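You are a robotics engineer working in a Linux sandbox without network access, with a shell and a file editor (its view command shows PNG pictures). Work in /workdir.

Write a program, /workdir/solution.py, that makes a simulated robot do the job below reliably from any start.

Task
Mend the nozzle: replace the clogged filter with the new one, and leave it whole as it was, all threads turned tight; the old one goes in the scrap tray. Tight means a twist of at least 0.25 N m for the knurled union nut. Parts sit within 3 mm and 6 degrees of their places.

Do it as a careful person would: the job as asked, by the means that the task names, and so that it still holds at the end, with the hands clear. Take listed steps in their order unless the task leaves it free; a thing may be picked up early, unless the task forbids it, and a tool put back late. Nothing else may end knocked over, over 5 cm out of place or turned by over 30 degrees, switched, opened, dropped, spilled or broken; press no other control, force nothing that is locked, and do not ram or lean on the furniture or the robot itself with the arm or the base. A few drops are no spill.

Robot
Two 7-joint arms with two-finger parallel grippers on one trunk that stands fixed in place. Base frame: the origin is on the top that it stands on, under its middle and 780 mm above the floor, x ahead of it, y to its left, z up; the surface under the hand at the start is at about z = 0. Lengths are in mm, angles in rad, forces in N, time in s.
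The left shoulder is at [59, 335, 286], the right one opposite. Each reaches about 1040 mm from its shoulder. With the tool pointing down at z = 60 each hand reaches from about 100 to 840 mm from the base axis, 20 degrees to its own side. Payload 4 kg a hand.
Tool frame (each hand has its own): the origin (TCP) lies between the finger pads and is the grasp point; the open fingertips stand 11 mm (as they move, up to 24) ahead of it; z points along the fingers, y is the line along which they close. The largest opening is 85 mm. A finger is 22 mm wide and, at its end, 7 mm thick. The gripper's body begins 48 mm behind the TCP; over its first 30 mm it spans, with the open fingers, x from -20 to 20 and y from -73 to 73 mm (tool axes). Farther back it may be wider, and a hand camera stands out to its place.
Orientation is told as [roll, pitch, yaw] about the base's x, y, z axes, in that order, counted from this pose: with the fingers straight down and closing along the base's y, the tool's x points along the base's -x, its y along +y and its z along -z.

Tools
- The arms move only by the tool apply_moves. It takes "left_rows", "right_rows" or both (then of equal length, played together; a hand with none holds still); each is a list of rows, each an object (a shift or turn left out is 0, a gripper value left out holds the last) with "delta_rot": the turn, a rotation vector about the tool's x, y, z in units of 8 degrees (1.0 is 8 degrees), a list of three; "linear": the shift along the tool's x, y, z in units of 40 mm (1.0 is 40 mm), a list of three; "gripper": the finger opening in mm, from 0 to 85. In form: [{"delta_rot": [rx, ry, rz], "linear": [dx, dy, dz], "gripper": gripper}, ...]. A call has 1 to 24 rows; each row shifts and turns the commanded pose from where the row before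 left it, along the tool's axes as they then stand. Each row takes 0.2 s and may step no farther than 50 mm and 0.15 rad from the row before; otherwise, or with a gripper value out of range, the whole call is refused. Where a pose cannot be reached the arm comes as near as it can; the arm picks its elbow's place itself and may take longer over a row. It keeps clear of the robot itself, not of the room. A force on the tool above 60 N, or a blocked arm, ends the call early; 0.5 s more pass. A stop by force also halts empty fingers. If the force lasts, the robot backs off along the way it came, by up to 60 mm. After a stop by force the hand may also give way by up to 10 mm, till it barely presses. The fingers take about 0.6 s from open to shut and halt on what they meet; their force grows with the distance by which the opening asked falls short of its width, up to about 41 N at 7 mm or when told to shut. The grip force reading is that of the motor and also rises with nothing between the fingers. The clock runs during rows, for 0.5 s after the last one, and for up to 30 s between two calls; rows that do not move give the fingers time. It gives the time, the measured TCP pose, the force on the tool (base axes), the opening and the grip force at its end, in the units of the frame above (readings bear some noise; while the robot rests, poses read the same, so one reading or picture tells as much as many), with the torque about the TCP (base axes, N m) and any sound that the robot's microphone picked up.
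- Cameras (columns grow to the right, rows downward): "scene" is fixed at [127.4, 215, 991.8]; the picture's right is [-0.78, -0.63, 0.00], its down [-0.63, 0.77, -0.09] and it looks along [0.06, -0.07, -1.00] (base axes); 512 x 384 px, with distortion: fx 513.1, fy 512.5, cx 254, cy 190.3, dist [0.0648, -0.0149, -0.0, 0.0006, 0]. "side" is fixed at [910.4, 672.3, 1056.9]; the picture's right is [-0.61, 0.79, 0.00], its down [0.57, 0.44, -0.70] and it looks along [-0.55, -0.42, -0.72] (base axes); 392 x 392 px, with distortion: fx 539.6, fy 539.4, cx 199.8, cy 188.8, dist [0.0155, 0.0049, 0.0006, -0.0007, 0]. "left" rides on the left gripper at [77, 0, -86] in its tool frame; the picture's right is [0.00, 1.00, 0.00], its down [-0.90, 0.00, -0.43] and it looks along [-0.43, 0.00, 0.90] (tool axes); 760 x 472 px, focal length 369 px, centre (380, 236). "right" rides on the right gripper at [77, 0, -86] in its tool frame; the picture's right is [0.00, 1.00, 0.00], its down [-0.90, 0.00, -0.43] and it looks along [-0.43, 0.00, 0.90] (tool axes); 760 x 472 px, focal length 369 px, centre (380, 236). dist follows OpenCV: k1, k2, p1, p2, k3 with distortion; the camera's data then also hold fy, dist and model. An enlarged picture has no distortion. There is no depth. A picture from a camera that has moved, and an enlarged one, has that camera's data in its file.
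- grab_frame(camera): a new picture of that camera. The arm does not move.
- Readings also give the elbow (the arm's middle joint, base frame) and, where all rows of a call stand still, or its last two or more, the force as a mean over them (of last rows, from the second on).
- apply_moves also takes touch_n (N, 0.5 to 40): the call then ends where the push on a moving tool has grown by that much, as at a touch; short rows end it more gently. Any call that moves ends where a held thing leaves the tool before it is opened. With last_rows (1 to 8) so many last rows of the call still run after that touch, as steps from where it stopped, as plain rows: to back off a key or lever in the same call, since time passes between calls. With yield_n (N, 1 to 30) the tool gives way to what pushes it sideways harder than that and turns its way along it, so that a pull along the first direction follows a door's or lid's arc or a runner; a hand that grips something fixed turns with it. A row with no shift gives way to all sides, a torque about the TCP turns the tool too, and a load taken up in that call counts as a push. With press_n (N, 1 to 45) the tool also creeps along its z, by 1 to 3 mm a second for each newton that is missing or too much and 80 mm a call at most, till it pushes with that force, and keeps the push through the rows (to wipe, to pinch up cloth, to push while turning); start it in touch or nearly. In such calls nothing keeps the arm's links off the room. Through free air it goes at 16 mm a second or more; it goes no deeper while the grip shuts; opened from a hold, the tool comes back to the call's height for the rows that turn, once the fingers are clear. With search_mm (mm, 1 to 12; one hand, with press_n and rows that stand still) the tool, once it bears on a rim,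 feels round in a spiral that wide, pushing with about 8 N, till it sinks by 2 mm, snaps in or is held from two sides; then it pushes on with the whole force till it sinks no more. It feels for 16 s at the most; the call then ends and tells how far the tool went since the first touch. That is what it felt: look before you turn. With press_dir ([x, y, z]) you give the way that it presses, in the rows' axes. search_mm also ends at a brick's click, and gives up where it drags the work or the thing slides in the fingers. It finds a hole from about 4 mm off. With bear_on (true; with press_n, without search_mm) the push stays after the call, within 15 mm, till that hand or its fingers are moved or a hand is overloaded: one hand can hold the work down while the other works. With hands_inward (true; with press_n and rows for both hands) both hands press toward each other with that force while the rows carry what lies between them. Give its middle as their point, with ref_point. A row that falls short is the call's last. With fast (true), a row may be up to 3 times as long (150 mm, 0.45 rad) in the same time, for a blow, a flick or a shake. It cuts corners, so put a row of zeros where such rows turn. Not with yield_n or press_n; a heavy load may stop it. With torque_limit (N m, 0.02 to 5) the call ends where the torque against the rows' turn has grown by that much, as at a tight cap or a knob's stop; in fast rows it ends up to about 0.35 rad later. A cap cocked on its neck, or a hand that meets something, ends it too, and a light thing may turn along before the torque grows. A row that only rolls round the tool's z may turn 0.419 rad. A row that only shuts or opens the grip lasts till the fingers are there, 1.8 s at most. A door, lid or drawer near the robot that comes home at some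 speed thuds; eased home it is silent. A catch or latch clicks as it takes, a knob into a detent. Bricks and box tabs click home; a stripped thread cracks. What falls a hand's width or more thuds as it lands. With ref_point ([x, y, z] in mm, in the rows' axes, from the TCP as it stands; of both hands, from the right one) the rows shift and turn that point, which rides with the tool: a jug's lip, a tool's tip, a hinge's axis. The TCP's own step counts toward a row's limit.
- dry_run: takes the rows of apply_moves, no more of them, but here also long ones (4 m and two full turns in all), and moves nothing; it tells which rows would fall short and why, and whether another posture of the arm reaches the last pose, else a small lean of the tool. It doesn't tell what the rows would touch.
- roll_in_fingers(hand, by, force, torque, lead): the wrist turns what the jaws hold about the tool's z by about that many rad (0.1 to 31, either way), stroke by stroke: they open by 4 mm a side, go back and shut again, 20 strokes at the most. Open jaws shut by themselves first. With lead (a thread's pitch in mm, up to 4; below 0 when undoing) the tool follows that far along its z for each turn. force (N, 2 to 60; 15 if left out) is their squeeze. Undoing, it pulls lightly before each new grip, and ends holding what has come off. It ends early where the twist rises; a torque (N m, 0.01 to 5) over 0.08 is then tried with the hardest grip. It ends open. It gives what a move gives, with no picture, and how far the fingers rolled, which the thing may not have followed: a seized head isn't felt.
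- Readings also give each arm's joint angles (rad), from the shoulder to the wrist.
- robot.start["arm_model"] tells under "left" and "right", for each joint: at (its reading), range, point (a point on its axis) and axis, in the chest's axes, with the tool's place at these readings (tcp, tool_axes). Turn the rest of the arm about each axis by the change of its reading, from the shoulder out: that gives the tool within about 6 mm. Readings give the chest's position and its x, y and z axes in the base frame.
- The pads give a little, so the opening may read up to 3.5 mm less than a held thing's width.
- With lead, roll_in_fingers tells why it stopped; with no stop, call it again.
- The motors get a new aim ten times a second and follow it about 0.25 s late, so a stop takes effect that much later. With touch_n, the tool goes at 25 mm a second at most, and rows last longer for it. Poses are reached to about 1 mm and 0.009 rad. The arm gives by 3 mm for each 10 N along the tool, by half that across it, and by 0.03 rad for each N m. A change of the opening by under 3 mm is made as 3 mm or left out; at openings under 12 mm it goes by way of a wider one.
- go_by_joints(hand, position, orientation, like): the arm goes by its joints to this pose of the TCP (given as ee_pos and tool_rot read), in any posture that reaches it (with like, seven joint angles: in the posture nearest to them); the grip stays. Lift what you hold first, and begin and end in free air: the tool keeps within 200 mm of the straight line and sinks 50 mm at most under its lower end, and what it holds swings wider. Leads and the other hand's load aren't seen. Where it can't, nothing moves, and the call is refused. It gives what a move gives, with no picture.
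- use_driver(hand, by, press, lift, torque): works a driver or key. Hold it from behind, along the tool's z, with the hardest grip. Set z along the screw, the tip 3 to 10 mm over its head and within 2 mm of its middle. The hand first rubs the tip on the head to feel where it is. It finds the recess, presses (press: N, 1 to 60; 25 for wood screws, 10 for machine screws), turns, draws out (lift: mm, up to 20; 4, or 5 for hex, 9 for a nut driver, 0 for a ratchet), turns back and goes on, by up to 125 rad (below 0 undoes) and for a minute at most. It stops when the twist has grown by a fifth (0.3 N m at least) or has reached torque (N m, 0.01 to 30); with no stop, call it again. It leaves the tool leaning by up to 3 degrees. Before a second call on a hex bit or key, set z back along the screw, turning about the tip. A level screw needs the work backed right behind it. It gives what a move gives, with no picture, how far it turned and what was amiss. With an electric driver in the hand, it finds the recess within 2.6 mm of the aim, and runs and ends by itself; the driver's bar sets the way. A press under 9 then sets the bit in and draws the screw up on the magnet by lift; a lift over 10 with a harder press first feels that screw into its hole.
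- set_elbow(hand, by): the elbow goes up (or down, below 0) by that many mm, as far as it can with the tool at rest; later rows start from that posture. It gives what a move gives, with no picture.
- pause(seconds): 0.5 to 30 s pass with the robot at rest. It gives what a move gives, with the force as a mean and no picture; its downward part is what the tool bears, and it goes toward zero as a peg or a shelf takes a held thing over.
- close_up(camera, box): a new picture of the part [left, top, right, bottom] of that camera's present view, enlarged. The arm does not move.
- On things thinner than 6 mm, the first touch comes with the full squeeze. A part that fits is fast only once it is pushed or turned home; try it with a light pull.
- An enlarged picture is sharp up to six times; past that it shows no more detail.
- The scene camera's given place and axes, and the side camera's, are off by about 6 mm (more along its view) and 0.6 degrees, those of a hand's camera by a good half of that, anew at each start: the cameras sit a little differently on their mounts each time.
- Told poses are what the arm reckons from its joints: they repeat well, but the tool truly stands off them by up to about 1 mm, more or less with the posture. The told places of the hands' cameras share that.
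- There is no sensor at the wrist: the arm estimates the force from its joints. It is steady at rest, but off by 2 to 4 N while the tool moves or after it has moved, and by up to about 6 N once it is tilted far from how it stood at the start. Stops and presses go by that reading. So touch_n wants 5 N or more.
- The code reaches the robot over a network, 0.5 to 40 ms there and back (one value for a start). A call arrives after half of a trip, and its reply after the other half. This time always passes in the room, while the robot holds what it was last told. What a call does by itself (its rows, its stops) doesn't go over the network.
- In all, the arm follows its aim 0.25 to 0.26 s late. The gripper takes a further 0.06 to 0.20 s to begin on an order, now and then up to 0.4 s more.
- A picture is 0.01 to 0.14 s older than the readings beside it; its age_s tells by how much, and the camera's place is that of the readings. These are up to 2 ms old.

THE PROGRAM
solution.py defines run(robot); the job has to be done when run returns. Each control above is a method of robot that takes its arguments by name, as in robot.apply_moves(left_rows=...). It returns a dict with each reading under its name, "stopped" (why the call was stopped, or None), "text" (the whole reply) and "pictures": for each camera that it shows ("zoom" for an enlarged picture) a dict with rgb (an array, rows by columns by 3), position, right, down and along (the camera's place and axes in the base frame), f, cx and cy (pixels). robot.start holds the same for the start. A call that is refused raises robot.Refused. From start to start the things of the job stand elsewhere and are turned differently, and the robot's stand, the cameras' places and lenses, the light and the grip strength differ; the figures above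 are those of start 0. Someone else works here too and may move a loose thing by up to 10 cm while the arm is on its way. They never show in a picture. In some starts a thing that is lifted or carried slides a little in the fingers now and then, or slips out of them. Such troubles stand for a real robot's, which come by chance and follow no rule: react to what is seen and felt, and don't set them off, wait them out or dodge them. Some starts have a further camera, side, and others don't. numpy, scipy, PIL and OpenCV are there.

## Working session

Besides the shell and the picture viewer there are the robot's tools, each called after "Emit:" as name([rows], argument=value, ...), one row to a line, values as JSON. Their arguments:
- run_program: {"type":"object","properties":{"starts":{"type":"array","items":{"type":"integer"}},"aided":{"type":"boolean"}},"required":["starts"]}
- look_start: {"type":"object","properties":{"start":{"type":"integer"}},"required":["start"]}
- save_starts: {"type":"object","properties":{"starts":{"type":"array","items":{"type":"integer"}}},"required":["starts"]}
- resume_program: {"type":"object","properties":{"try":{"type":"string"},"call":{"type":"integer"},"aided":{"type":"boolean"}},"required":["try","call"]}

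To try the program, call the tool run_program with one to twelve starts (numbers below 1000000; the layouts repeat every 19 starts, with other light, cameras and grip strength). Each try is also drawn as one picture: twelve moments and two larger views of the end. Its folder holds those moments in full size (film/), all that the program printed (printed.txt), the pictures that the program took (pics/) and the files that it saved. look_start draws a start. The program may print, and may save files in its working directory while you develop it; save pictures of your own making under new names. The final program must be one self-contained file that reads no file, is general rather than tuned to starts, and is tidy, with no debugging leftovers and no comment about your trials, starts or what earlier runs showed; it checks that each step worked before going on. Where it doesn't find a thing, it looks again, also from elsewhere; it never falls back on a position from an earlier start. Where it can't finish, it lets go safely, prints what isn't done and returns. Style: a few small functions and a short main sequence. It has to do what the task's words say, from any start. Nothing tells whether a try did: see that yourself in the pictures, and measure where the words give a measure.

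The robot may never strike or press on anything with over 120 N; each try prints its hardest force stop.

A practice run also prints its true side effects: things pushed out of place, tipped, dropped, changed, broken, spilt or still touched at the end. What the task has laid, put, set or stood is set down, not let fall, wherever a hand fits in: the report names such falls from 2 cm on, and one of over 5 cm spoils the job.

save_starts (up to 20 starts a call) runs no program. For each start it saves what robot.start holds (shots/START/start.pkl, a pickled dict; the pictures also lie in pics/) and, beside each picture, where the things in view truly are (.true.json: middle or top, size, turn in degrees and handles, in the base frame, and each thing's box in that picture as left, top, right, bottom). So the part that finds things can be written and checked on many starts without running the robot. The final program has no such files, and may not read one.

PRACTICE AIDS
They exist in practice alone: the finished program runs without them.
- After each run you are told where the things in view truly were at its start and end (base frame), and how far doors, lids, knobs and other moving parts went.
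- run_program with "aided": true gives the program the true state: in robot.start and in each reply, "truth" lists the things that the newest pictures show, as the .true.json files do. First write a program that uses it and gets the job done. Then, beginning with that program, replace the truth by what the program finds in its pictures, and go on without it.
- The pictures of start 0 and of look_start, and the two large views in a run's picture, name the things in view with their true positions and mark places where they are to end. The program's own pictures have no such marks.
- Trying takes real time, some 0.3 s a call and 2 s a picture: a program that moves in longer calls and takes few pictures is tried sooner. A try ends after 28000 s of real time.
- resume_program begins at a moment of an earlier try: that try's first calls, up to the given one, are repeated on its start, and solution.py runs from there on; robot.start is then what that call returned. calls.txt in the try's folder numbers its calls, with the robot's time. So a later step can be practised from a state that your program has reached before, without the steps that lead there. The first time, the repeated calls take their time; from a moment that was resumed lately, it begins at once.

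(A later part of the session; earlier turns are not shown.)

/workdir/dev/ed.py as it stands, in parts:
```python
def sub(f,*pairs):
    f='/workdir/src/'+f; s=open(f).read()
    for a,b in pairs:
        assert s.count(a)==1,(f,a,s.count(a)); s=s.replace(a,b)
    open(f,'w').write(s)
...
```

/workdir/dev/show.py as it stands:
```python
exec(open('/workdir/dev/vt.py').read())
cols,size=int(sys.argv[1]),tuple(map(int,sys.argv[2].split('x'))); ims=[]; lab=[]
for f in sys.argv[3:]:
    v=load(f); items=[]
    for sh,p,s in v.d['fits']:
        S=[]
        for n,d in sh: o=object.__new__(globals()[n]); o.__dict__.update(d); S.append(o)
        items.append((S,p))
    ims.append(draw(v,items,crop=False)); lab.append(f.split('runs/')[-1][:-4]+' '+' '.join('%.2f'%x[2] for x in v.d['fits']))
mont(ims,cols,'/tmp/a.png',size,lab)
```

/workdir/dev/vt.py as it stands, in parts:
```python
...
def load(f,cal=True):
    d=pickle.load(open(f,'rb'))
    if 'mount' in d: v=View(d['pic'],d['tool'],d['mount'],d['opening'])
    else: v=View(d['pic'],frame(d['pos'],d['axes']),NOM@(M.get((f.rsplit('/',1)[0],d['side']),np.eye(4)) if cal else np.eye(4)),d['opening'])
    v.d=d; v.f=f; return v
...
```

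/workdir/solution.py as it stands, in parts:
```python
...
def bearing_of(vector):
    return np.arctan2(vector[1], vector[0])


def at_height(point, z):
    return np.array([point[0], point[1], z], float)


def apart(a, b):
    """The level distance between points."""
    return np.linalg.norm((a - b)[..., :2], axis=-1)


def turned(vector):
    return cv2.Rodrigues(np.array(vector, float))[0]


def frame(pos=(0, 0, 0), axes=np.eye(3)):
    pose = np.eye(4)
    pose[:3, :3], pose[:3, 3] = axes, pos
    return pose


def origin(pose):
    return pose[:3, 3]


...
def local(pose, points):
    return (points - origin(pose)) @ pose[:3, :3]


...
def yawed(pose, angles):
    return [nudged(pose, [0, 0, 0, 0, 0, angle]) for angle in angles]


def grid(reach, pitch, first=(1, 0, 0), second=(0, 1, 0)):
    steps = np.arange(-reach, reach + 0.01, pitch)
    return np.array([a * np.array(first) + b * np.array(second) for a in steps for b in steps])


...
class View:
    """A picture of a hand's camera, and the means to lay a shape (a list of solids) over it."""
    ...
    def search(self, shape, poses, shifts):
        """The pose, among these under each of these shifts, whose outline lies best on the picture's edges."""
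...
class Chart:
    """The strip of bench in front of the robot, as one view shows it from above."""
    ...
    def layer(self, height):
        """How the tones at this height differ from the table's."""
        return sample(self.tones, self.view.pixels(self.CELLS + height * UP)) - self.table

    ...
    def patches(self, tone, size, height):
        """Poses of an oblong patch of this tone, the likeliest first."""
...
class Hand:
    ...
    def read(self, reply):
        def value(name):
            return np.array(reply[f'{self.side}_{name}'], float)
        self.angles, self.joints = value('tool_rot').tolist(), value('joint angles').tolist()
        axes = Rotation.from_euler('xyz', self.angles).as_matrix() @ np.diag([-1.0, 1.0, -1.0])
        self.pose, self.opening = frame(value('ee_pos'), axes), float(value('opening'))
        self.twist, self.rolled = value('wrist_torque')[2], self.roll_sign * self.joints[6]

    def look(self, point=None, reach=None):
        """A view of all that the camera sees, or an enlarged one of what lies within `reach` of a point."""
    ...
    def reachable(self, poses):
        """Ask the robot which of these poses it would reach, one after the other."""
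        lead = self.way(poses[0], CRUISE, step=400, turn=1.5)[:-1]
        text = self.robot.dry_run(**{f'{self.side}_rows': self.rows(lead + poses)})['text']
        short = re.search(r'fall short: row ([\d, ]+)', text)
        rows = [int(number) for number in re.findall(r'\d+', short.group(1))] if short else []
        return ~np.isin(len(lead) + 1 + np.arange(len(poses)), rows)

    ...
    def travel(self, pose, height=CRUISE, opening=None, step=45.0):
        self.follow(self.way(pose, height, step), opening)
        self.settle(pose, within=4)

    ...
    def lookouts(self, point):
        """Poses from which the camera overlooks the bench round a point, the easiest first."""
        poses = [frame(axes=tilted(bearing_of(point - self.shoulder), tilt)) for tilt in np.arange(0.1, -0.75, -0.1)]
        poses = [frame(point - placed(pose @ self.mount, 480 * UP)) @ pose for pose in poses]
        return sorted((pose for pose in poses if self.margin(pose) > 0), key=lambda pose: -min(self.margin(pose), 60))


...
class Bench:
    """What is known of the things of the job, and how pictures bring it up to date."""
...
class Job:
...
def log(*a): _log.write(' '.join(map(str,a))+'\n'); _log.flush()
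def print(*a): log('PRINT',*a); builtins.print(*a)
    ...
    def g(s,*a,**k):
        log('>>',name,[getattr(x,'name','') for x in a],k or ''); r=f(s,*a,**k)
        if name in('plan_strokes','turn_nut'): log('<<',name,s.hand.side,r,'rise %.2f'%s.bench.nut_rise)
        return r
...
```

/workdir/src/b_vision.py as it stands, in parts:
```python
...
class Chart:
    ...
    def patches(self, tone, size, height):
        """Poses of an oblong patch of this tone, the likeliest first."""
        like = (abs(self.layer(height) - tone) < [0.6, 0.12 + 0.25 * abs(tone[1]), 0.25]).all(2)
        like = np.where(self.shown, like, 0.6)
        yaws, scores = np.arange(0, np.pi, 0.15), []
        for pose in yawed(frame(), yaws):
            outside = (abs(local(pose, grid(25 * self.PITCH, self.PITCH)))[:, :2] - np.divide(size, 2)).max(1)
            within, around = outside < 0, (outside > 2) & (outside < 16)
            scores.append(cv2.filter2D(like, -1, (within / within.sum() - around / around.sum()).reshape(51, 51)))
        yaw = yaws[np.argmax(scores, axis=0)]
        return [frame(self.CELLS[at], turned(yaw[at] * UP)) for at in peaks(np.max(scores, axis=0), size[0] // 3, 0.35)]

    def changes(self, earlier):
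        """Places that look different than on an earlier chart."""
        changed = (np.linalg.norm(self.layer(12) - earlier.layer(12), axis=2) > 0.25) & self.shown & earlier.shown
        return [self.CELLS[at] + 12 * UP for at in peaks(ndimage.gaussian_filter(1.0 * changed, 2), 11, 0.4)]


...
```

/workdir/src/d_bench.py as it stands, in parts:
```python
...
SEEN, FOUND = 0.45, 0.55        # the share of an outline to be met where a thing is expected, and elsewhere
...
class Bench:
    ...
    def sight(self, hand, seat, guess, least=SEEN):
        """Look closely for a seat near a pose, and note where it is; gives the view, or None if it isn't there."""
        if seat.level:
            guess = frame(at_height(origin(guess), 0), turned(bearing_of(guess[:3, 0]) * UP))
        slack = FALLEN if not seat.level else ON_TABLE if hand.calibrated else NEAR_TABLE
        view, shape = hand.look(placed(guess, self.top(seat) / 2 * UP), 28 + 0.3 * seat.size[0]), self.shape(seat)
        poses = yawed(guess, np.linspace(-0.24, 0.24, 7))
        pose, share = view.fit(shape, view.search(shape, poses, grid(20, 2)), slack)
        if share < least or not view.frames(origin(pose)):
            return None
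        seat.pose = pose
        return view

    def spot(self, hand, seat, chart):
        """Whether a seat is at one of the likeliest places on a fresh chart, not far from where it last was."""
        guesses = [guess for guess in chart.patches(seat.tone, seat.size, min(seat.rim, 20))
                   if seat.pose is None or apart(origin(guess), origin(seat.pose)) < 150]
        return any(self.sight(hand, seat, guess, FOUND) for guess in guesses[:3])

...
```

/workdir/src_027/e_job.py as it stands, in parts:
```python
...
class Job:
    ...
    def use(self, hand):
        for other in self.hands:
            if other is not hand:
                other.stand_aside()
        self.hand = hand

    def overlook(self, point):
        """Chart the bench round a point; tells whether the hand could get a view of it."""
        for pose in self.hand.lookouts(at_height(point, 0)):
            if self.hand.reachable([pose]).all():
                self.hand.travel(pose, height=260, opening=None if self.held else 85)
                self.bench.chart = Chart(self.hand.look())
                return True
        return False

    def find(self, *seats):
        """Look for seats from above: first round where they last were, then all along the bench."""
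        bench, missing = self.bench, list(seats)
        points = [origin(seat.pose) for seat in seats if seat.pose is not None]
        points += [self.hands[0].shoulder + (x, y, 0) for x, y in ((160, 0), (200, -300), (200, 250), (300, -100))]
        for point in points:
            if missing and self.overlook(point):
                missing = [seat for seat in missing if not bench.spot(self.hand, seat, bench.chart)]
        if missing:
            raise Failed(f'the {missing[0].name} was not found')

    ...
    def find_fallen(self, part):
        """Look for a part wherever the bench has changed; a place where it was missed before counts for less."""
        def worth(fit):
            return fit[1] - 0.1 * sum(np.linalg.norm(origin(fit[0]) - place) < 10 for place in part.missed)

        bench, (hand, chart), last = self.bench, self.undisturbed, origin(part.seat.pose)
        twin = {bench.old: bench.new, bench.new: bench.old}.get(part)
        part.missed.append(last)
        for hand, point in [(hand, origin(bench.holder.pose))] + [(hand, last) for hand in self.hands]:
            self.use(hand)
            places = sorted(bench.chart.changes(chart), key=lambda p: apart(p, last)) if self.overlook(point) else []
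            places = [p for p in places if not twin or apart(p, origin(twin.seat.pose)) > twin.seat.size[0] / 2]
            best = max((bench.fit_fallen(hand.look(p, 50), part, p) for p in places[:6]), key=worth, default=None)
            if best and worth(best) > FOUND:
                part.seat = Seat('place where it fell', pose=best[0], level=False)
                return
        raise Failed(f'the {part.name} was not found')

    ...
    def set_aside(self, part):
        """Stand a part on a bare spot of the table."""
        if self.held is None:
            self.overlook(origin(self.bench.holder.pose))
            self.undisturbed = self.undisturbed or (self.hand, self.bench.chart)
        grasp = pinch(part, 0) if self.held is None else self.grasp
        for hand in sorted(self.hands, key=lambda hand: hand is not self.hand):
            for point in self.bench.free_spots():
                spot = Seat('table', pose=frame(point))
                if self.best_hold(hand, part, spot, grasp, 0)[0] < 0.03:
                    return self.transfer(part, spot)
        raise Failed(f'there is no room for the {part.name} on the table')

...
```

Emit:
run_program(starts=[56,47], aided=true)

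```text
start 56: the program ran to its end; ended at 340 s after 244 calls; force stops 1, the hardest at 62 N; side effects: none; picture: runs/028_start56/film.png
truly, at the start (base frame, mm): nozzle holder middle [183.0, 210.0, 32.0], turned -123.0 degrees; new filter middle [198.0, 342.0, 27.0], turned -118.0 degrees; nozzle tip middle [183.0, 210.0, 93.0], turned -123.0 degrees; knurled union nut middle [183.0, 210.0, 65.0], turned -123.0 degrees; scrap tray top [300.0, 367.0, 4.0], turned -87.0 degrees; first left bristle tips middle [433.0, 19.0, 148.0], slid to -0.0 (shut 0.0, open 28.0); first near bristle tips middle [414.0, -6.0, 147.0], slid to -0.0 (shut 0.0, open 28.0); near nipper jaw middle [457.0, -32.0, 171.0], turned to 7.0 degrees (shut 0.0, open 7.0); far nipper jaw middle [467.0, -32.0, 171.0], turned to 7.0 degrees (shut 0.0, open 7.0); second near bristle tips middle [414.0, -38.0, 147.0], slid to -0.0 (shut 0.0, open 28.0); second left bristle tips middle [467.0, 15.0, 148.0], slid to -0.0 (shut 0.0, open 28.0); first left bristle tuft middle [433.0, 19.0, 116.0], turned to 0.0 degrees (shut 0.0, open 50.0); first near bristle tuft middle [414.0, -6.0, 115.0], turned to 0.0 degrees (shut 0.0, open 50.0); first far bristle tips middle [496.0, 0.0, 148.0], slid to -0.0 (shut 0.0, open 28.0); second near bristle tuft middle [414.0, -38.0, 115.0], turned to -0.0 degrees (shut 0.0, open 50.0); second left bristle tuft middle [467.0, 15.0, 116.0], turned to 0.0 degrees (shut 0.0, open 50.0)
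truly, at the end (base frame, mm): nozzle holder middle [183.0, 210.0, 32.0], turned -123.0 degrees; new filter middle [183.0, 210.0, 71.0], turned -119.0 degrees; nozzle tip middle [183.0, 210.0, 93.0], turned -121.0 degrees; knurled union nut middle [183.0, 210.0, 65.0], turned 66.0 degrees; clogged filter middle [301.0, 368.0, 27.0], turned -139.0 degrees; scrap tray top [300.0, 367.0, 4.0], turned -87.0 degrees; air hose middle [389.0, -333.0, 82.0]; air hose middle [487.0, -362.0, 34.0]; finished component middle [394.0, -307.0, 27.0], turned -91.0 degrees; reject bin middle [310.0, 640.0, 30.0], turned -90.0 degrees; finished component middle [351.0, -307.0, 27.0], turned -90.0 degrees; terminal block middle [406.0, -394.0, 7.0], turned -82.0 degrees; good bin middle [310.0, 510.0, 30.0], turned -88.0 degrees; terminal block middle [424.0, -414.0, 7.0], turned -72.0 degrees; finished component middle [351.0, -274.0, 27.0], turned -91.0 degrees; finished component middle [448.0, -342.0, 3.0], turned -88.0 degrees
truly, parts that move: first left bristle tips slides from 0 (shut) to 28 (open) mm: -0 at the start, -0 to -0 on the way, -0 at the end; first near bristle tips slides from 0 (shut) to 28 (open) mm: -0 at the start, -0 to -0 on the way, -0 at the end; near nipper jaw turns from 0 (shut) to 7 (open) degrees: 7 at the start, 7 to 7 on the way, 7 at the end; far nipper jaw turns from 0 (shut) to 7 (open) degrees: 7 at the start, 7 to 7 on the way, 7 at the end; second near bristle tips slides from 0 (shut) to 28 (open) mm: -0 at the start, -0 to -0 on the way, -0 at the end; second left bristle tips slides from 0 (shut) to 28 (open) mm: -0 at the start, -0 to -0 on the way, -0 at the end; first left bristle tuft turns from 0 (shut) to 50 (open) degrees: 0 at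 the start, 0 to 0 on the way, 0 at the end; first near bristle tuft turns from 0 (shut) to 50 (open) degrees: 0 at the start, 0 to 0 on the way, 0 at the end
The left hand did not get to [250.  43. 369.]; trying again.
The right hand did not get to [242. 187. 152.]; trying again.
The nozzle holder was not where it had been; trying again.
The scrap tray was not where it had been; trying again.
The filter stand was not where it had been; trying again.
The nozzle holder was not where it had been; trying again.
The nozzle tip was not where it had been; trying again.
The nozzle is mended.

start 47: the program ran to its end; ended at 376 s after 256 calls; force stops 0; side effects: none; picture: runs/028_start47/film.png
truly, at the start (base frame, mm): nozzle holder middle [158.0, 19.0, 32.0], turned -151.0 degrees; new filter middle [242.0, 191.0, 27.0], turned -87.0 degrees; nozzle tip middle [158.0, 19.0, 93.0], turned -151.0 degrees; knurled union nut middle [158.0, 19.0, 65.0], turned -151.0 degrees; scrap tray top [357.0, 164.0, 4.0], turned 77.0 degrees; first left bristle tips middle [483.0, -131.0, 148.0], slid to -0.0 (shut 0.0, open 28.0); first near bristle tips middle [464.0, -156.0, 147.0], slid to -0.0 (shut 0.0, open 28.0); second left bristle tips middle [517.0, -135.0, 148.0], slid to -0.0 (shut 0.0, open 28.0); near nipper jaw middle [507.0, -182.0, 171.0], turned to 7.0 degrees (shut 0.0, open 7.0); first left bristle tuft middle [483.0, -131.0, 116.0], turned to 0.0 degrees (shut 0.0, open 50.0); second near bristle tips middle [464.0, -188.0, 147.0], slid to -0.0 (shut 0.0, open 28.0); far nipper jaw middle [517.0, -182.0, 171.0], turned to 7.0 degrees (shut 0.0, open 7.0); first near bristle tuft middle [464.0, -156.0, 115.0], turned to 0.0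 degrees (shut 0.0, open 50.0); second left bristle tuft middle [517.0, -135.0, 116.0], turned to 0.0 degrees (shut 0.0, open 50.0); first far bristle tips middle [546.0, -150.0, 148.0], slid to -0.0 (shut 0.0, open 28.0); second near bristle tuft middle [464.0, -188.0, 115.0], turned to -0.0 degrees (shut 0.0, open 50.0)
truly, at the end (base frame, mm): nozzle holder middle [159.0, 19.0, 32.0], turned -151.0 degrees; new filter middle [158.0, 19.0, 71.0], turned -72.0 degrees; nozzle tip middle [159.0, 19.0, 93.0], turned -61.0 degrees; knurled union nut middle [159.0, 19.0, 65.0], turned 126.0 degrees; clogged filter middle [358.0, 167.0, 27.0], turned -121.0 degrees; scrap tray top [357.0, 164.0, 4.0], turned 77.0 degrees; air hose middle [439.0, -483.0, 82.0]; second near bristle tips middle [464.0, -188.0, 147.0], slid to -0.0 (shut 0.0, open 28.0); near nipper jaw middle [507.0, -182.0, 171.0], turned to 7.0 degrees (shut 0.0, open 7.0); far nipper jaw middle [517.0, -182.0, 171.0], turned to 7.0 degrees (shut 0.0, open 7.0); finished component middle [401.0, -358.0, 27.0], turned -89.0 degrees; finished component middle [358.0, -391.0, 27.0], turned -88.0 degrees; finished component middle [401.0, -424.0, 27.0], turned -91.0 degrees; second near bristle tuft middle [464.0, -188.0, 115.0], turned to -0.0 degrees (shut 0.0, open 50.0); finished component middle [444.0, -391.0, 27.0], turned -88.0 degrees; finished component middle [444.0, -358.0, 27.0], turned -89.0 degrees
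truly, parts that move: first left bristle tips slides from 0 (shut) to 28 (open) mm: -0 at the start, -0 to -0 on the way, -0 at the end; first near bristle tips slides from 0 (shut) to 28 (open) mm: -0 at the start, -0 to -0 on the way, -0 at the end; second left bristle tips slides from 0 (shut) to 28 (open) mm: -0 at the start, -0 to -0 on the way, -0 at the end; near nipper jaw turns from 0 (shut) to 7 (open) degrees: 7 at the start, 7 to 7 on the way, 7 at the end; first left bristle tuft turns from 0 (shut) to 50 (open) degrees: 0 at the start, 0 to 0 on the way, 0 at the end; second near bristle tips slides from 0 (shut) to 28 (open) mm: -0 at the start, -0 to -0 on the way, -0 at the end; far nipper jaw turns from 0 (shut) to 7 (open) degrees: 7 at the start, 7 to 7 on the way, 7 at the end; first near bristle tuft turns from 0 (shut) to 50 (open) degrees: 0 at the start, 0 to 0 on the way, 0 at the end
The nozzle holder was not where it had been; trying again.
The scrap tray was not where it had been; trying again.
The filter stand was not where it had been; trying again.
The nozzle holder was not where it had been; trying again.
The nozzle tip was not where it had been; trying again.
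The nozzle is mended.
```

```bash
cd /workdir && head -60 runs/028_start56/log.txt | cut -c1-300; echo ------; head -24 runs/027_start56/log.txt | cut -c1-200
```

```text
  t0.0 l p[390.8 544.5 341.7] h3.14 l0.002 o85.1 F[0.0, 0.0, 0.0] Tz0.0 q3 0.503 q7 -2.45  holder [183, 210, 32] y-123 t0; new [198, 342, 27] y-118 t0; tip [183, 210, 93] y-123 t0; nut [183, 210, 65] y-123 t0
  t0.0 r p[373.5  45.5 312.2] h3.14 l0.000 o85.1 F[0.0, 0.0, 0.0] Tz0.0 q3 0.016 q7 2.274  
>> find ['nozzle holder', 'filter stand', 'scrap tray'] 
  t5.4 l p[382.1 329.1 332.9] h-0.00 l0.100 o85.1 F[1.0, 0.1, -0.7] Tz0.01 q3 -0.003 q7 -0.002  
  PIC v00_overlook.pkl
  PIC v01_sight.pkl
  FIT sight n13 share 0.77 at [181.32 215.65  -2.75] yaw 56.4 tilt 0.6 moved [-2.68 -0.35 -2.75]
  PIC v02_sight.pkl
  FIT sight n3 share 0.91 at [199.61 348.76  -0.56] yaw 61.5 tilt 0.4 moved [-0.39  0.76 -0.56]
  PIC v03_sight.pkl
  FIT sight n1 share 0.42 at [295.24 359.86   2.81] yaw 4.8 tilt 0.3 moved [ 1.24 -0.14  2.81]
  DRY left [0] [ 349.33 -105.76  332.27]
  DRY left [0] [330.48 -77.49 346.82]
  DRY left [0] [310.92 -48.14 357.9 ]
  DRY left [0] [290.84 -18.03 365.41]
  DRY left [0] [270.45  12.56 369.27]
  t11.0 l p[272.5  62.6 376.8] h-0.87 l0.500 o85.1 F[0.3, -2.8, -1.3] Tz0.12 q3 -0.251 q7 0.386 ['stops so far: 1, the hardest at 62 N', 'stopped in row 11 (left hand): the force on the tool passed its limit at 62 N (the readings are from after the'] 
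PRINT The left hand did not get to [250.  43. 369.]; trying again.
>> find ['nozzle holder', 'filter stand', 'scrap tray'] 
  DRY left [0] [298.79 103.55 332.27]
  t12.6 l p[276.5 129.7 349.8] h-0.76 l0.035 o85.1 F[1.0, -1.9, 0.1] Tz0.04 q3 -0.442 q7 -0.005 ['stops so far: 1, the hardest at 62 N'] 
  t13.3 l p[274.6 126.5 347.7] h-0.76 l0.006 o85.1 F[1.5, -1.0, 2.8] Tz0.11 q3 -0.429 q7 0.023 ['stops so far: 1, the hardest at 62 N'] 
  PIC v04_overlook.pkl
  PIC v05_sight.pkl
  FIT sight n13 share 0.83 at [187.43 214.86  -0.9 ] yaw 56.6 tilt 0.7 moved [-0.57  0.86 -0.9 ]
  PIC v06_sight.pkl
  FIT sight n3 share 0.93 at [203.67 346.27   0.55] yaw 62.0 tilt 0.4 moved [-0.33  0.27  0.55]
  PIC v07_sight.pkl
  FIT sight n1 share 0.81 at [305.43 373.56  -1.94] yaw 93.9 tilt 1.2 moved [-0.57  1.56 -1.94]
SHIFT undo nozzle holder [ 54.62 -28.14   0.  ]
>> turn_nut [''] 
>> plan_strokes ['', ''] 
  t18.9 l p[272.5 594.9 300.5] h0.87 l0.004 o85.1 F[1.8, -3.0, 0.8] Tz0.04 q3 0.501 q7 0.082 ['stops so far: 1, the hardest at 62 N'] 
<< plan_strokes right (np.float64(0.0), np.float64(-0.7677005360994857), np.float64(3.2322994639005143)) rise 0.00
>> calibrate [] 
>> plan_strokes ['', ''] 
<< plan_strokes right (np.float64(0.0), np.float64(-0.7677005360994857), np.float64(3.2322994639005143)) rise 0.00
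  t20.8 r p[211.8 158.7 179. ] h-2.95 l0.088 o85.1 F[-1.1, -0.5, 2.2] Tz0.04 q3 -0.082 q7 1.995 ['stops so far: 1, the hardest at 62 N'] stand [198, 342, 7] y-118 t0; tray [300, 367, 14] y-87 t0
PRINT The right hand did not get to [242. 187. 152.]; trying again.
>> turn_nut [''] 
>> plan_strokes ['', ''] 
<< plan_strokes right (np.float64(0.0), np.float64(-0.7677005360994857), np.float64(3.2322994639005143)) rise 0.00
>> calibrate [] 
>> plan_strokes ['', ''] 
<< plan_strokes right (np.float64(0.0), np.float64(-0.7677005360994857), np.float64(3.2322994639005143)) rise 0.00
  t21.9 r p[242.1 187.4 152.2] h-3.05 l0.005 o85.1 F[-0.4, 0.3, -0.1] Tz-0.11 q3 -0.065 q7 1.963 ['stops so far: 1, the hardest at 62 N'] 
  PIC v08_sight.pkl
  FIT sight n13 share 0.18 at [223.33 187.33  -1.45] yaw 58.4 tilt 0.5 moved [-0.72  0.6  -1.45]
  PIC v09_find_moved.pkl
  PIC v10_sight.pkl
  FIT sight n13 share 0.81 at [180.95 214.27  -0.23] yaw 56.8 tilt 0.5 moved [-1.05  0.27 -0.23]
PRINT The nozzle holder was not where it had been; trying again.
>> turn_nut [''] 
>> plan_strokes ['', ''] 
<< plan_strokes right (np.float64(0.0), np.float64(-0.6476534903795774), np.float64(3.3523465096204226)) rise 0.00
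>> calibrate [] 
>> plan_strokes ['', ''] 
<< plan_strokes right (np.float64(0.0), np.float64(-0.6476534903795774), np.float64(2.1023465096204226)) rise 0.00
  t26.6 r p[181.1 214.9 151.5] h2.10 l0.004 o85.1 F[-0.7, 1.1, 0.6] Tz0.09 q3 0.211 q7 0.864 ['stops so far: 1, the hardest at 62 N'] 
  PIC v11_sight.pkl
------
  t0.0 l p[390.8 544.5 341.7] h3.14 l0.002 o85.1 F[0.0, 0.0, 0.0] Tz0.0 q3 0.503 q7 -2.45  holder [183, 210, 32] y-123 t0; new [198, 342, 27] y-118 t0; tip [183, 210, 93] y-123 t0; nut [183, 210, 65] 
  t0.0 r p[373.5  45.5 312.2] h3.14 l0.000 o85.1 F[0.0, 0.0, 0.0] Tz0.0 q3 0.016 q7 2.274  
>> find ['nozzle holder', 'filter stand', 'scrap tray'] 
  t5.4 l p[381.8 329.8 333. ] h-0.00 l0.098 o85.1 F[0.3, 0.2, -0.2] Tz-0.01 q3 -0.002 q7 0.005  
  PIC v00_overlook.pkl
  PIC v01_sight.pkl
  FIT sight n13 share 0.77 at [181.86 214.85  -2.68] yaw 56.6 tilt 0.5 moved [-2.14 -1.15 -2.68]
  PIC v02_sight.pkl
  FIT sight n3 share 0.92 at [199.91 348.05  -0.39] yaw 61.7 tilt 0.3 moved [-0.09  0.05 -0.39]
  PIC v03_sight.pkl
  FIT sight n1 share 0.73 at [301.39 372.22  -0.82] yaw 93.8 tilt 0.6 moved [-0.61  0.22 -0.82]
SHIFT undo nozzle holder [ 35.5  -70.36   0.  ]
>> turn_nut [''] 
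>> plan_strokes ['', ''] 
  t10.8 r p[ 396.  -381.5  300.5] h1.45 l0.009 o85.1 F[-0.8, 2.8, 1.7] Tz0.02 q3 0.49 q7 1.672  
<< plan_strokes left (np.float64(0.0), np.float64(-2.867386819767032), np.float64(1.1326131802329682)) rise 0.00
>> calibrate [] 
>> plan_strokes ['', ''] 
<< plan_strokes left (np.float64(0.0), np.float64(-2.867386819767032), np.float64(1.1326131802329682)) rise 0.00
  t15.9 l p[216.5 145.2 151.9] h-2.87 l0.002 o85.1 F[-0.3, -0.3, -0.7] Tz0.02 q3 -0.503 q7 1.89  stand [198, 342, 7] y-118 t0
  PIC v04_sight.pkl
  FIT sight n13 share 0.10 at [224.95 132.25   1.48] yaw 54.5 tilt 0.7 moved [-0.41 -0.24  1.48]
  PIC v05_find_moved.pkl
  PIC v06_sight.pkl
```

```bash
cd /workdir && head -30 runs/028_start56/calls.txt | cut -c1-400; ls runs/028_start56/film runs/028_start56/pics | head -40
```

```text
1 0.1 s dry_run
2 5.4 s apply_moves
3 5.5 s grab_frame
4 5.9 s close_up
5 6.9 s close_up
6 7.5 s close_up
7 7.7 s dry_run
8 7.8 s dry_run
9 7.8 s dry_run
10 7.8 s dry_run
11 7.9 s dry_run
12 7.9 s dry_run
13 11.0 s apply_moves
14 11.0 s dry_run
15 11.0 s dry_run
16 12.6 s apply_moves
17 13.3 s apply_moves
18 13.3 s grab_frame
19 13.7 s close_up
20 14.6 s close_up
21 15.0 s close_up
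22 18.9 s apply_moves
23 19.0 s dry_run
24 19.1 s dry_run
25 20.8 s apply_moves
26 20.9 s dry_run
27 20.9 s dry_run
28 21.9 s apply_moves
29 21.9 s close_up
30 22.6 s grab_frame
runs/028_start56/film:
00_0s.png
01_19s.png
02_40s.png
03_61s.png
04_81s.png
05_106s.png
06_131s.png
07_164s.png
08_196s.png
09_231s.png
10_290s.png
11_340s.png

runs/028_start56/pics:
000_left.json
000_left.png
000_right.json
000_right.png
000_scene.json
000_scene.png
000_side.json
000_side.png
004_left.json
004_left.png
005_zoom.json
005_zoom.png
006_zoom.json
006_zoom.png
007_zoom.json
007_zoom.png
020_left.json
020_left.png
021_zoom.json
021_zoom.png
022_zoom.json
022_zoom.png
023_zoom.json
023_zoom.png
032_zoom.json
```

```bash
cd /workdir && python dev/show.py 2 640x400 runs/028_start56/v0[034]_*.pkl runs/028_start56/v07*.pkl; for d in runs/017* runs/020* runs/022*; do head -2 $d/log.txt | cut -c8-32 | tr '\n' ' '; echo $d $(grep -m1 -B100 '>> turn_nut' $d/log.txt | grep -c overlook); done
```

```text
l p[372.6 557.5 337.2] h3 r p[375.   22.6 327.5] h3 runs/017_start57 1
l p[469.1 274.3 300.8] h3 r p[ 436.8 -141.2  297.2] runs/017_start65 1
l p[428.1 334.6 267.3] h- r p[375.8 -16.5 318.2] h3 runs/017_start66 1
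l p[516.8 371.8 292.7] h3 r p[373.3 -48.8 326.9] h- runs/017_start68 1
l p[492.8 532.3 313.7] h3 r p[370.3  64.6 278.1] h3 runs/017_start70 1
l p[411.5 630.2 275. ] h3 r p[374.3  40.9 285.7] h3 runs/017_start71 1
l p[436.5 567.6 335.6] h3 r p[373.9  43.7 346.6] h3 runs/017_start72 1
l p[505.3 371.8 307.6] h3 r p[372.1 -56.6 343.8] h3 runs/017_start73 1
l p[388.4 582.6 316.4] h3 r p[376.2   2.7 310. ] h3 runs/017_start74 1
l p[477.5 518.8 267. ] h3 r p[376.2   1.1 311.7] h- runs/017_start75 1
l p[440.7 610.2 290.6] h- r p[375.   35.7 277.5] h3 runs/020_start77 1
l p[467.8 276.4 258.8] h3 r p[ 438.5 -135.9  320.4] runs/020_start78 1
l p[407.9 476.4 360.2] h3 r p[375.4  26.2 354.4] h3 runs/020_start79 1
l p[436.  449.3 311.2] h3 r p[370.4  65.3 273.3] h3 runs/020_start80 1
l p[419.2 466.2 344.6] h3 r p[372.   59.3 304.5] h3 runs/020_start81 1
l p[389.6 477.5 347.5] h3 r p[370.2  63.8 288.3] h3 runs/020_start82 1
l p[468.5 372.  346.1] h3 r p[372.5 -55.3 297.3] h3 runs/020_start83 1
l p[420.6 437.  257.4] h- r p[375.1  16.4 340.1] h3 runs/020_start86 1
l p[488.8 238.2 286.7] h3 r p[ 436.9 -142.8  319.3] runs/020_start88 1
l p[451.2 609.  286.2] h3 r p[371.2  61.6 253.4] h3 runs/020_start90 1
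l p[385.9 549.4 298.9] h- r p[369.3  72.4 333.7] h3 runs/020_start93 1
l p[407.2 566.  310.4] h3 r p[376.1   7.5 277.2] h3 runs/020_start94 1
l p[440.7 610.2 290.6] h- r p[375.   35.7 277.5] h3 runs/022_start77 1
l p[419.2 466.2 344.6] h3 r p[372.   59.3 304.5] h3 runs/022_start81 1
l p[361.  286.4 348.6] h- r p[376.2  -7.1 278.5] h3 runs/022_start85 2
l p[473.5 266.4 253.5] h3 r p[ 434.8 -149.   318.7] runs/022_start87 1
```

View /tmp/a.png

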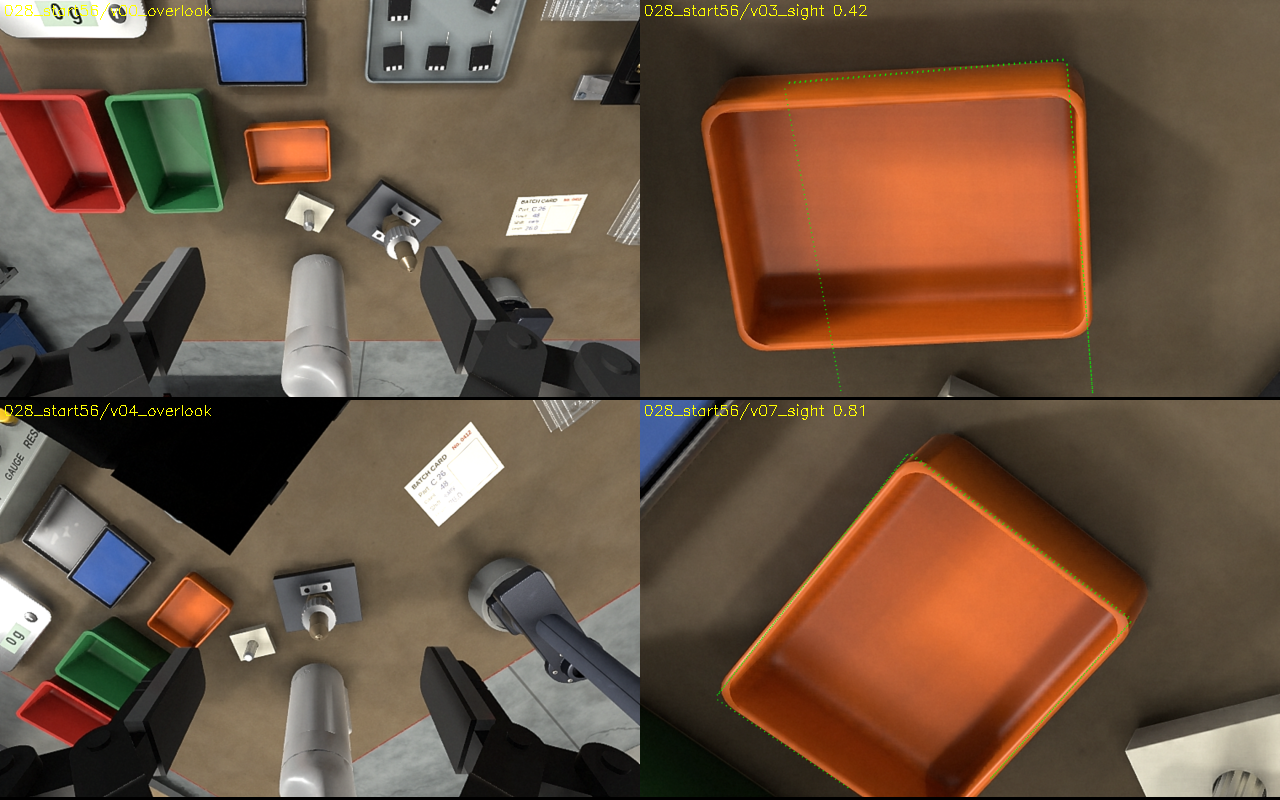

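```bash
cd /workdir && cat src/[a-e]_*.py > solution.py; cat > dev/pt.py <<'E'
import glob,pickle,re,sys,numpy as np
sys.path.insert(0,'/workdir'); import solution as S
rows=[]
for d in sorted(glob.glob('/workdir/runs/0[12]*')):
    fs=glob.glob(d+'/v00_overlook.pkl')+glob.glob(d+'/v00_survey.pkl')
    if not fs: continue
    L=open(d+'/log.txt').read(); T={}
    for k in ('holder','stand','tray'):
        m=re.search(k+r' \[(-?\d+), (-?\d+), -?\d+\] y(-?\d+)',L)
        if m: T[k]=[float(x) for x in m.groups()]
    v=pickle.load(open(fs[0],'rb')); c=S.Chart(S.View(v['pic'],v['tool'],v['mount'],v['opening'])); b=S.Bench()
    for k,t in T.items():
        s=getattr(b,k); g=c.patches(s.tone,s.size,min(s.rim,20))
        ds=[np.hypot(*(p[:2,3]-t[:2])) for p in g]
        pose=S.frame([*t[:2],0],S.turned(np.radians(t[2])*S.UP))
        lay=c.layer(min(s.rim,20)); ins=(abs(S.local(pose,c.CELLS))[...,:2]<np.array(s.size)/2-8).all(2)&c.shown
        like=(abs(lay-s.tone)<[0.6,0.12+0.25*abs(s.tone[1]),0.25]).all(2)
        i=int(np.argmin(ds)) if g else -1
        ye=abs((np.degrees(S.bearing_of(g[i][:3,0]))-t[2]+90)%180-90) if g else 99
        rows.append((k,d[-11:],i,round(ds[i]) if g else 999,round(ye),round(like[ins].mean(),2) if ins.any() else -1,ins.sum(),np.percentile(lay[ins],[15,50,85],axis=0).T.round(2).tolist() if ins.any() else None))
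for k in ('holder','stand','tray'):
    R=[r for r in rows if r[0]==k]; print(k,len(R),'like',np.percentile([r[5] for r in R],[0,10,50,90]).round(2))
    P=np.array([r[7] for r in R if r[7]]); print('  p15 min',P[:,:,0].min(0),'med range',P[:,:,1].min(0),P[:,:,1].max(0),'p85 max',P[:,:,2].max(0))
    for r in R:
        if r[2] not in (0,1) or r[3]>16 or r[4]>12: print('  ',*r[1:])
E
python dev/pt.py
```

```text
holder 77 like [0.62 0.68 0.77 0.84]
  p15 min [-0.52 -0.6  -0.01] med range [-0.23 -0.57  0.05] [ 0.05 -0.42  0.09] p85 max [ 0.54 -0.02  0.11]
   /011_start8 0 17 5 0.71 482 [[-0.41, -0.15, 0.22], [-0.51, -0.42, -0.04], [-0.0, 0.05, 0.08]]
   /012_start9 1 19 3 0.76 468 [[-0.42, -0.14, 0.2], [-0.56, -0.47, -0.14], [0.02, 0.07, 0.09]]
   013_start31 0 24 1 0.69 474 [[-0.31, 0.01, 0.33], [-0.51, -0.42, -0.02], [-0.01, 0.06, 0.08]]
   016_start47 0 19 5 0.76 474 [[-0.44, -0.16, 0.18], [-0.55, -0.47, -0.21], [0.02, 0.07, 0.09]]
   017_start65 0 22 5 0.7 482 [[-0.37, -0.13, 0.27], [-0.53, -0.44, -0.07], [0.0, 0.05, 0.08]]
   017_start66 0 17 5 0.77 469 [[-0.4, -0.1, 0.29], [-0.57, -0.48, -0.13], [0.01, 0.07, 0.09]]
   020_start88 0 21 1 0.75 474 [[-0.43, -0.04, 0.28], [-0.55, -0.45, -0.03], [-0.01, 0.06, 0.08]]
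   022_start85 3 6 3 0.72 447 [[-0.52, -0.14, 0.18], [-0.54, -0.46, -0.13], [0.02, 0.07, 0.09]]
   024_start46 2 8 5 0.77 482 [[-0.44, -0.2, 0.1], [-0.52, -0.47, -0.07], [0.0, 0.06, 0.08]]
   025_start46 4 10 5 0.77 480 [[-0.42, -0.19, 0.1], [-0.52, -0.47, -0.06], [0.0, 0.06, 0.08]]
   026_start46 4 10 5 0.77 480 [[-0.42, -0.19, 0.1], [-0.52, -0.47, -0.06], [0.0, 0.06, 0.08]]
   028_start47 0 19 5 0.76 474 [[-0.44, -0.16, 0.18], [-0.55, -0.47, -0.21], [0.02, 0.07, 0.09]]
stand 77 like [0.85 0.95 0.99 1.  ]
  p15 min [ 0.22 -0.37 -0.02] med range [ 0.47 -0.32 -0.02] [ 0.81 -0.22  0.01] p85 max [ 0.92 -0.22  0.04]
tray 77 like [0.46 0.67 0.82 0.9 ]
  p15 min [-0.34  0.75 -0.11] med range [0.   0.9  0.07] [0.32 1.53 0.26] p85 max [0.41 1.98 0.31]
   020_start78 0 21 0 0.73 375 [[-0.11, 0.05, 0.22], [1.13, 1.48, 1.9], [-0.08, 0.12, 0.27]]
   023_start62 2 16 83 0.67 376 [[-0.1, 0.12, 0.23], [0.82, 1.06, 1.32], [0.16, 0.22, 0.28]]
   025_start49 0 18 1 0.87 374 [[-0.19, 0.05, 0.22], [1.06, 1.32, 1.58], [0.06, 0.15, 0.24]]
   028_start56 0 12 87 0.72 376 [[-0.2, 0.14, 0.26], [0.88, 1.07, 1.41], [0.13, 0.22, 0.27]]
```

```bash
cd /workdir && python - <<'E'
exec(open('dev/ed.py').read())
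sub('b_vision.py',("[0.6, 0.12 + 0.25 * abs(tone[1]), 0.25]","[0.6, max(0.19, 0.47 * abs(tone[1])), 0.25]"))
sub('d_bench.py',("        return any(self.sight(hand, seat, guess, FOUND) for guess in guesses[:3])",
"        return any(self.sight(hand, seat, pose, FOUND) for guess in guesses[:5] for pose in yawed(guess, (0, 1.57)))"))
sub('e_job.py',('''tells whether the hand could get a view of it."""
''','''tells whether the hand could get a view of it."""
        self.use(hand)
'''),
('''    def overlook(self, point):''','''    def overlook(self, hand, point):'''),
('''        for pose in self.hand.lookouts(at_height(point, 0)):
            if self.hand.reachable([pose]).all():
                self.hand.travel(pose, height=260, opening=None if self.held else 85)
                self.bench.chart = Chart(self.hand.look())
''','''        for pose in hand.lookouts(at_height(point, 0)):
            if hand.reachable([pose]).all():
                hand.travel(pose, height=260, opening=None if self.held else 85)
                self.bench.chart = Chart(hand.look())
'''),
("if missing and self.overlook(point):","if missing and self.overlook(self.hand, point):"),
('''            self.use(hand)
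            places = sorted(bench.chart.changes(chart), key=lambda p: apart(p, last)) if self.overlook(point) else []
            places = [p for p in places if not twin or apart(p, origin(twin.seat.pose)) > twin.seat.size[0] / 2]
''','''            places = bench.chart.changes(chart) if self.overlook(hand, point) else []
            places = [p for p in places if not twin or apart(p, origin(twin.seat.pose)) > twin.seat.size[0] / 2]
            places.sort(key=lambda p: apart(p, last))
'''),
("self.overlook(origin(self.bench.holder.pose))","self.overlook(self.hand, origin(self.bench.holder.pose))"))
E
sed -i 's/0.12+0.25\*abs(s.tone\[1\])/max(0.19,0.47*abs(s.tone[1]))/' dev/pt.py; cat src/[a-e]_*.py > solution.py; awk 'length>120' solution.py; grep -n 'overlook(' solution.py; python dev/pt.py | cut -c1-110; head -30 runs/022_start85/log.txt | cut -c1-150
```

```text
749:    def overlook(self, hand, point):
765:            if missing and self.overlook(self.hand, point):
786:            places = bench.chart.changes(chart) if self.overlook(hand, point) else []
1055:            self.overlook(self.hand, origin(self.bench.holder.pose))
holder 77 like [0.62 0.68 0.77 0.84]
  p15 min [-0.52 -0.6  -0.01] med range [-0.23 -0.57  0.05] [ 0.05 -0.42  0.09] p85 max [ 0.54 -0.02  0.11]
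   /011_start8 0 17 5 0.71 482 [[-0.41, -0.15, 0.22], [-0.51, -0.42, -0.04], [-0.0, 0.05, 0.08]]
   /012_start9 0 19 3 0.76 468 [[-0.42, -0.14, 0.2], [-0.56, -0.47, -0.14], [0.02, 0.07, 0.09]]
   013_start31 0 24 1 0.69 474 [[-0.31, 0.01, 0.33], [-0.51, -0.42, -0.02], [-0.01, 0.06, 0.08]]
   016_start47 0 19 5 0.76 474 [[-0.44, -0.16, 0.18], [-0.55, -0.47, -0.21], [0.02, 0.07, 0.09]]
   017_start65 0 22 5 0.7 482 [[-0.37, -0.13, 0.27], [-0.53, -0.44, -0.07], [0.0, 0.05, 0.08]]
   017_start66 0 17 5 0.77 469 [[-0.4, -0.1, 0.29], [-0.57, -0.48, -0.13], [0.01, 0.07, 0.09]]
   020_start88 0 24 1 0.75 474 [[-0.43, -0.04, 0.28], [-0.55, -0.45, -0.03], [-0.01, 0.06, 0.08]]
   024_start46 2 8 5 0.77 482 [[-0.44, -0.2, 0.1], [-0.52, -0.47, -0.07], [0.0, 0.06, 0.08]]
   025_start46 4 10 5 0.78 480 [[-0.42, -0.19, 0.1], [-0.52, -0.47, -0.06], [0.0, 0.06, 0.08]]
   026_start46 4 10 5 0.78 480 [[-0.42, -0.19, 0.1], [-0.52, -0.47, -0.06], [0.0, 0.06, 0.08]]
   028_start47 0 19 5 0.76 474 [[-0.44, -0.16, 0.18], [-0.55, -0.47, -0.21], [0.02, 0.07, 0.09]]
stand 77 like [0.85 0.95 0.99 1.  ]
  p15 min [ 0.22 -0.37 -0.02] med range [ 0.47 -0.32 -0.02] [ 0.81 -0.22  0.01] p85 max [ 0.92 -0.22  0.04]
tray 77 like [0.8  0.87 0.92 0.98]
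  p15 min [-0.34  0.75 -0.11] med range [0.   0.9  0.07] [0.32 1.53 0.26] p85 max [0.41 1.98 0.31]
   020_start78 0 21 0 0.81 375 [[-0.11, 0.05, 0.22], [1.13, 1.48, 1.9], [-0.08, 0.12, 0.27]]
  t0.0 l p[361.  286.4 348.6] h-3.14 l0.000 o85.0 F[0.0, 0.0, 0.0] Tz0.0 q3 1.087 q7 2.087  holder [158, 19, 32] y-151 t0; new [242, 191, 27] y-87 t0;
  t0.0 r p[376.2  -7.1 278.5] h3.14 l0.000 o85.0 F[0.0, 0.0, 0.0] Tz0.0 q3 -0.017 q7 2.342  
>> find ['nozzle holder', 'filter stand', 'scrap tray'] 
  t5.4 l p[384.5 330.4 331.7] h0.00 l0.098 o85.0 F[0.2, 0.7, -0.5] Tz-0.05 q3 2.004 q7 -0.154  
  PIC v00_overlook.pkl
  PIC v01_sight.pkl
  FIT sight n13 share 0.14 at [ 68.85 325.86   4.05] yaw 7.8 tilt 0.2 moved [ 4.85 -0.14  4.05]
  PIC v02_sight.pkl
  FIT sight n13 share 0.14 at [ 67.85 325.68   5.41] yaw 7.7 tilt 0.1 moved [ 5.85 -0.32  5.41]
  PIC v03_sight.pkl
  FIT sight n13 share 0.13 at [ 68.73 325.87   3.31] yaw 7.8 tilt 0.2 moved [ 4.73 -0.13  3.31]
  PIC v04_sight.pkl
  FIT sight n3 share 0.92 at [241.19 186.47  -2.6 ] yaw 93.2 tilt 0.0 moved [-0.81 -1.53 -2.6 ]
  PIC v05_sight.pkl
  FIT sight n1 share 0.82 at [357.08 159.78  -2.9 ] yaw 77.1 tilt 0.6 moved [-0.92 -2.22 -2.9 ]
  DRY left [0] [ 352.12 -106.9   331.32]
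  DRY left [0] [333.31 -78.69 346.16]
  DRY left [0] [313.78 -49.39 357.54]
  DRY left [0] [293.72 -19.29 365.35]
  DRY left [0] [273.32  11.3  369.51]
  t11.9 l p[252.5  42.  370.3] h-0.98 l0.398 o85.0 F[-0.1, 2.2, 0.2] Tz-0.15 q3 2.37 q7 0.86  
  PIC v06_overlook.pkl
  PIC v07_sight.pkl
  FIT sight n13 share 0.19 at [338.1  -83.2    3.57] yaw 89.8 tilt 1.2 moved [0.1  0.8  3.57]
  PIC v08_sight.pkl
  FIT sight n13 share 0.80 at [154.44  18.69  -4.78] yaw 28.9 tilt 0.5 moved [-1.56  0.69 -4.78]
>> turn_nut [''] 
>> plan_strokes ['', ''] 
  t17.9 r p[ 395.9 -381.1  301. ] h1.45 l0.003 o85.0 F[-1.8, 1.2, 0.2] Tz-0.07 q3 0.443 q7 1.66  
<< plan_strokes left (np.float64(0.0), np.float64(-2.0261471756903138), np.float64(0.723852824309686)) rise 0.00
```

```bash
cd /workdir && python - <<'E'
exec(open('dev/ed.py').read())
sub('d_bench.py',("view.search(shape, poses, grid(20, 2)), slack)","view.search(shape, poses, grid(26, 2)), slack)"))
E
cat > dev/lookall.py <<'E'

_sp=Bench.spot
def _nsp(s,hand,seat,chart):
    r=_sp(s,hand,seat,chart); log('SPOT',seat.name,r,origin(seat.pose) if r else ''); seat.pose=None; return False
Bench.spot=_nsp
E
cat src/*.py dev/lookall.py > solution.py
```

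```text
(no output)
```

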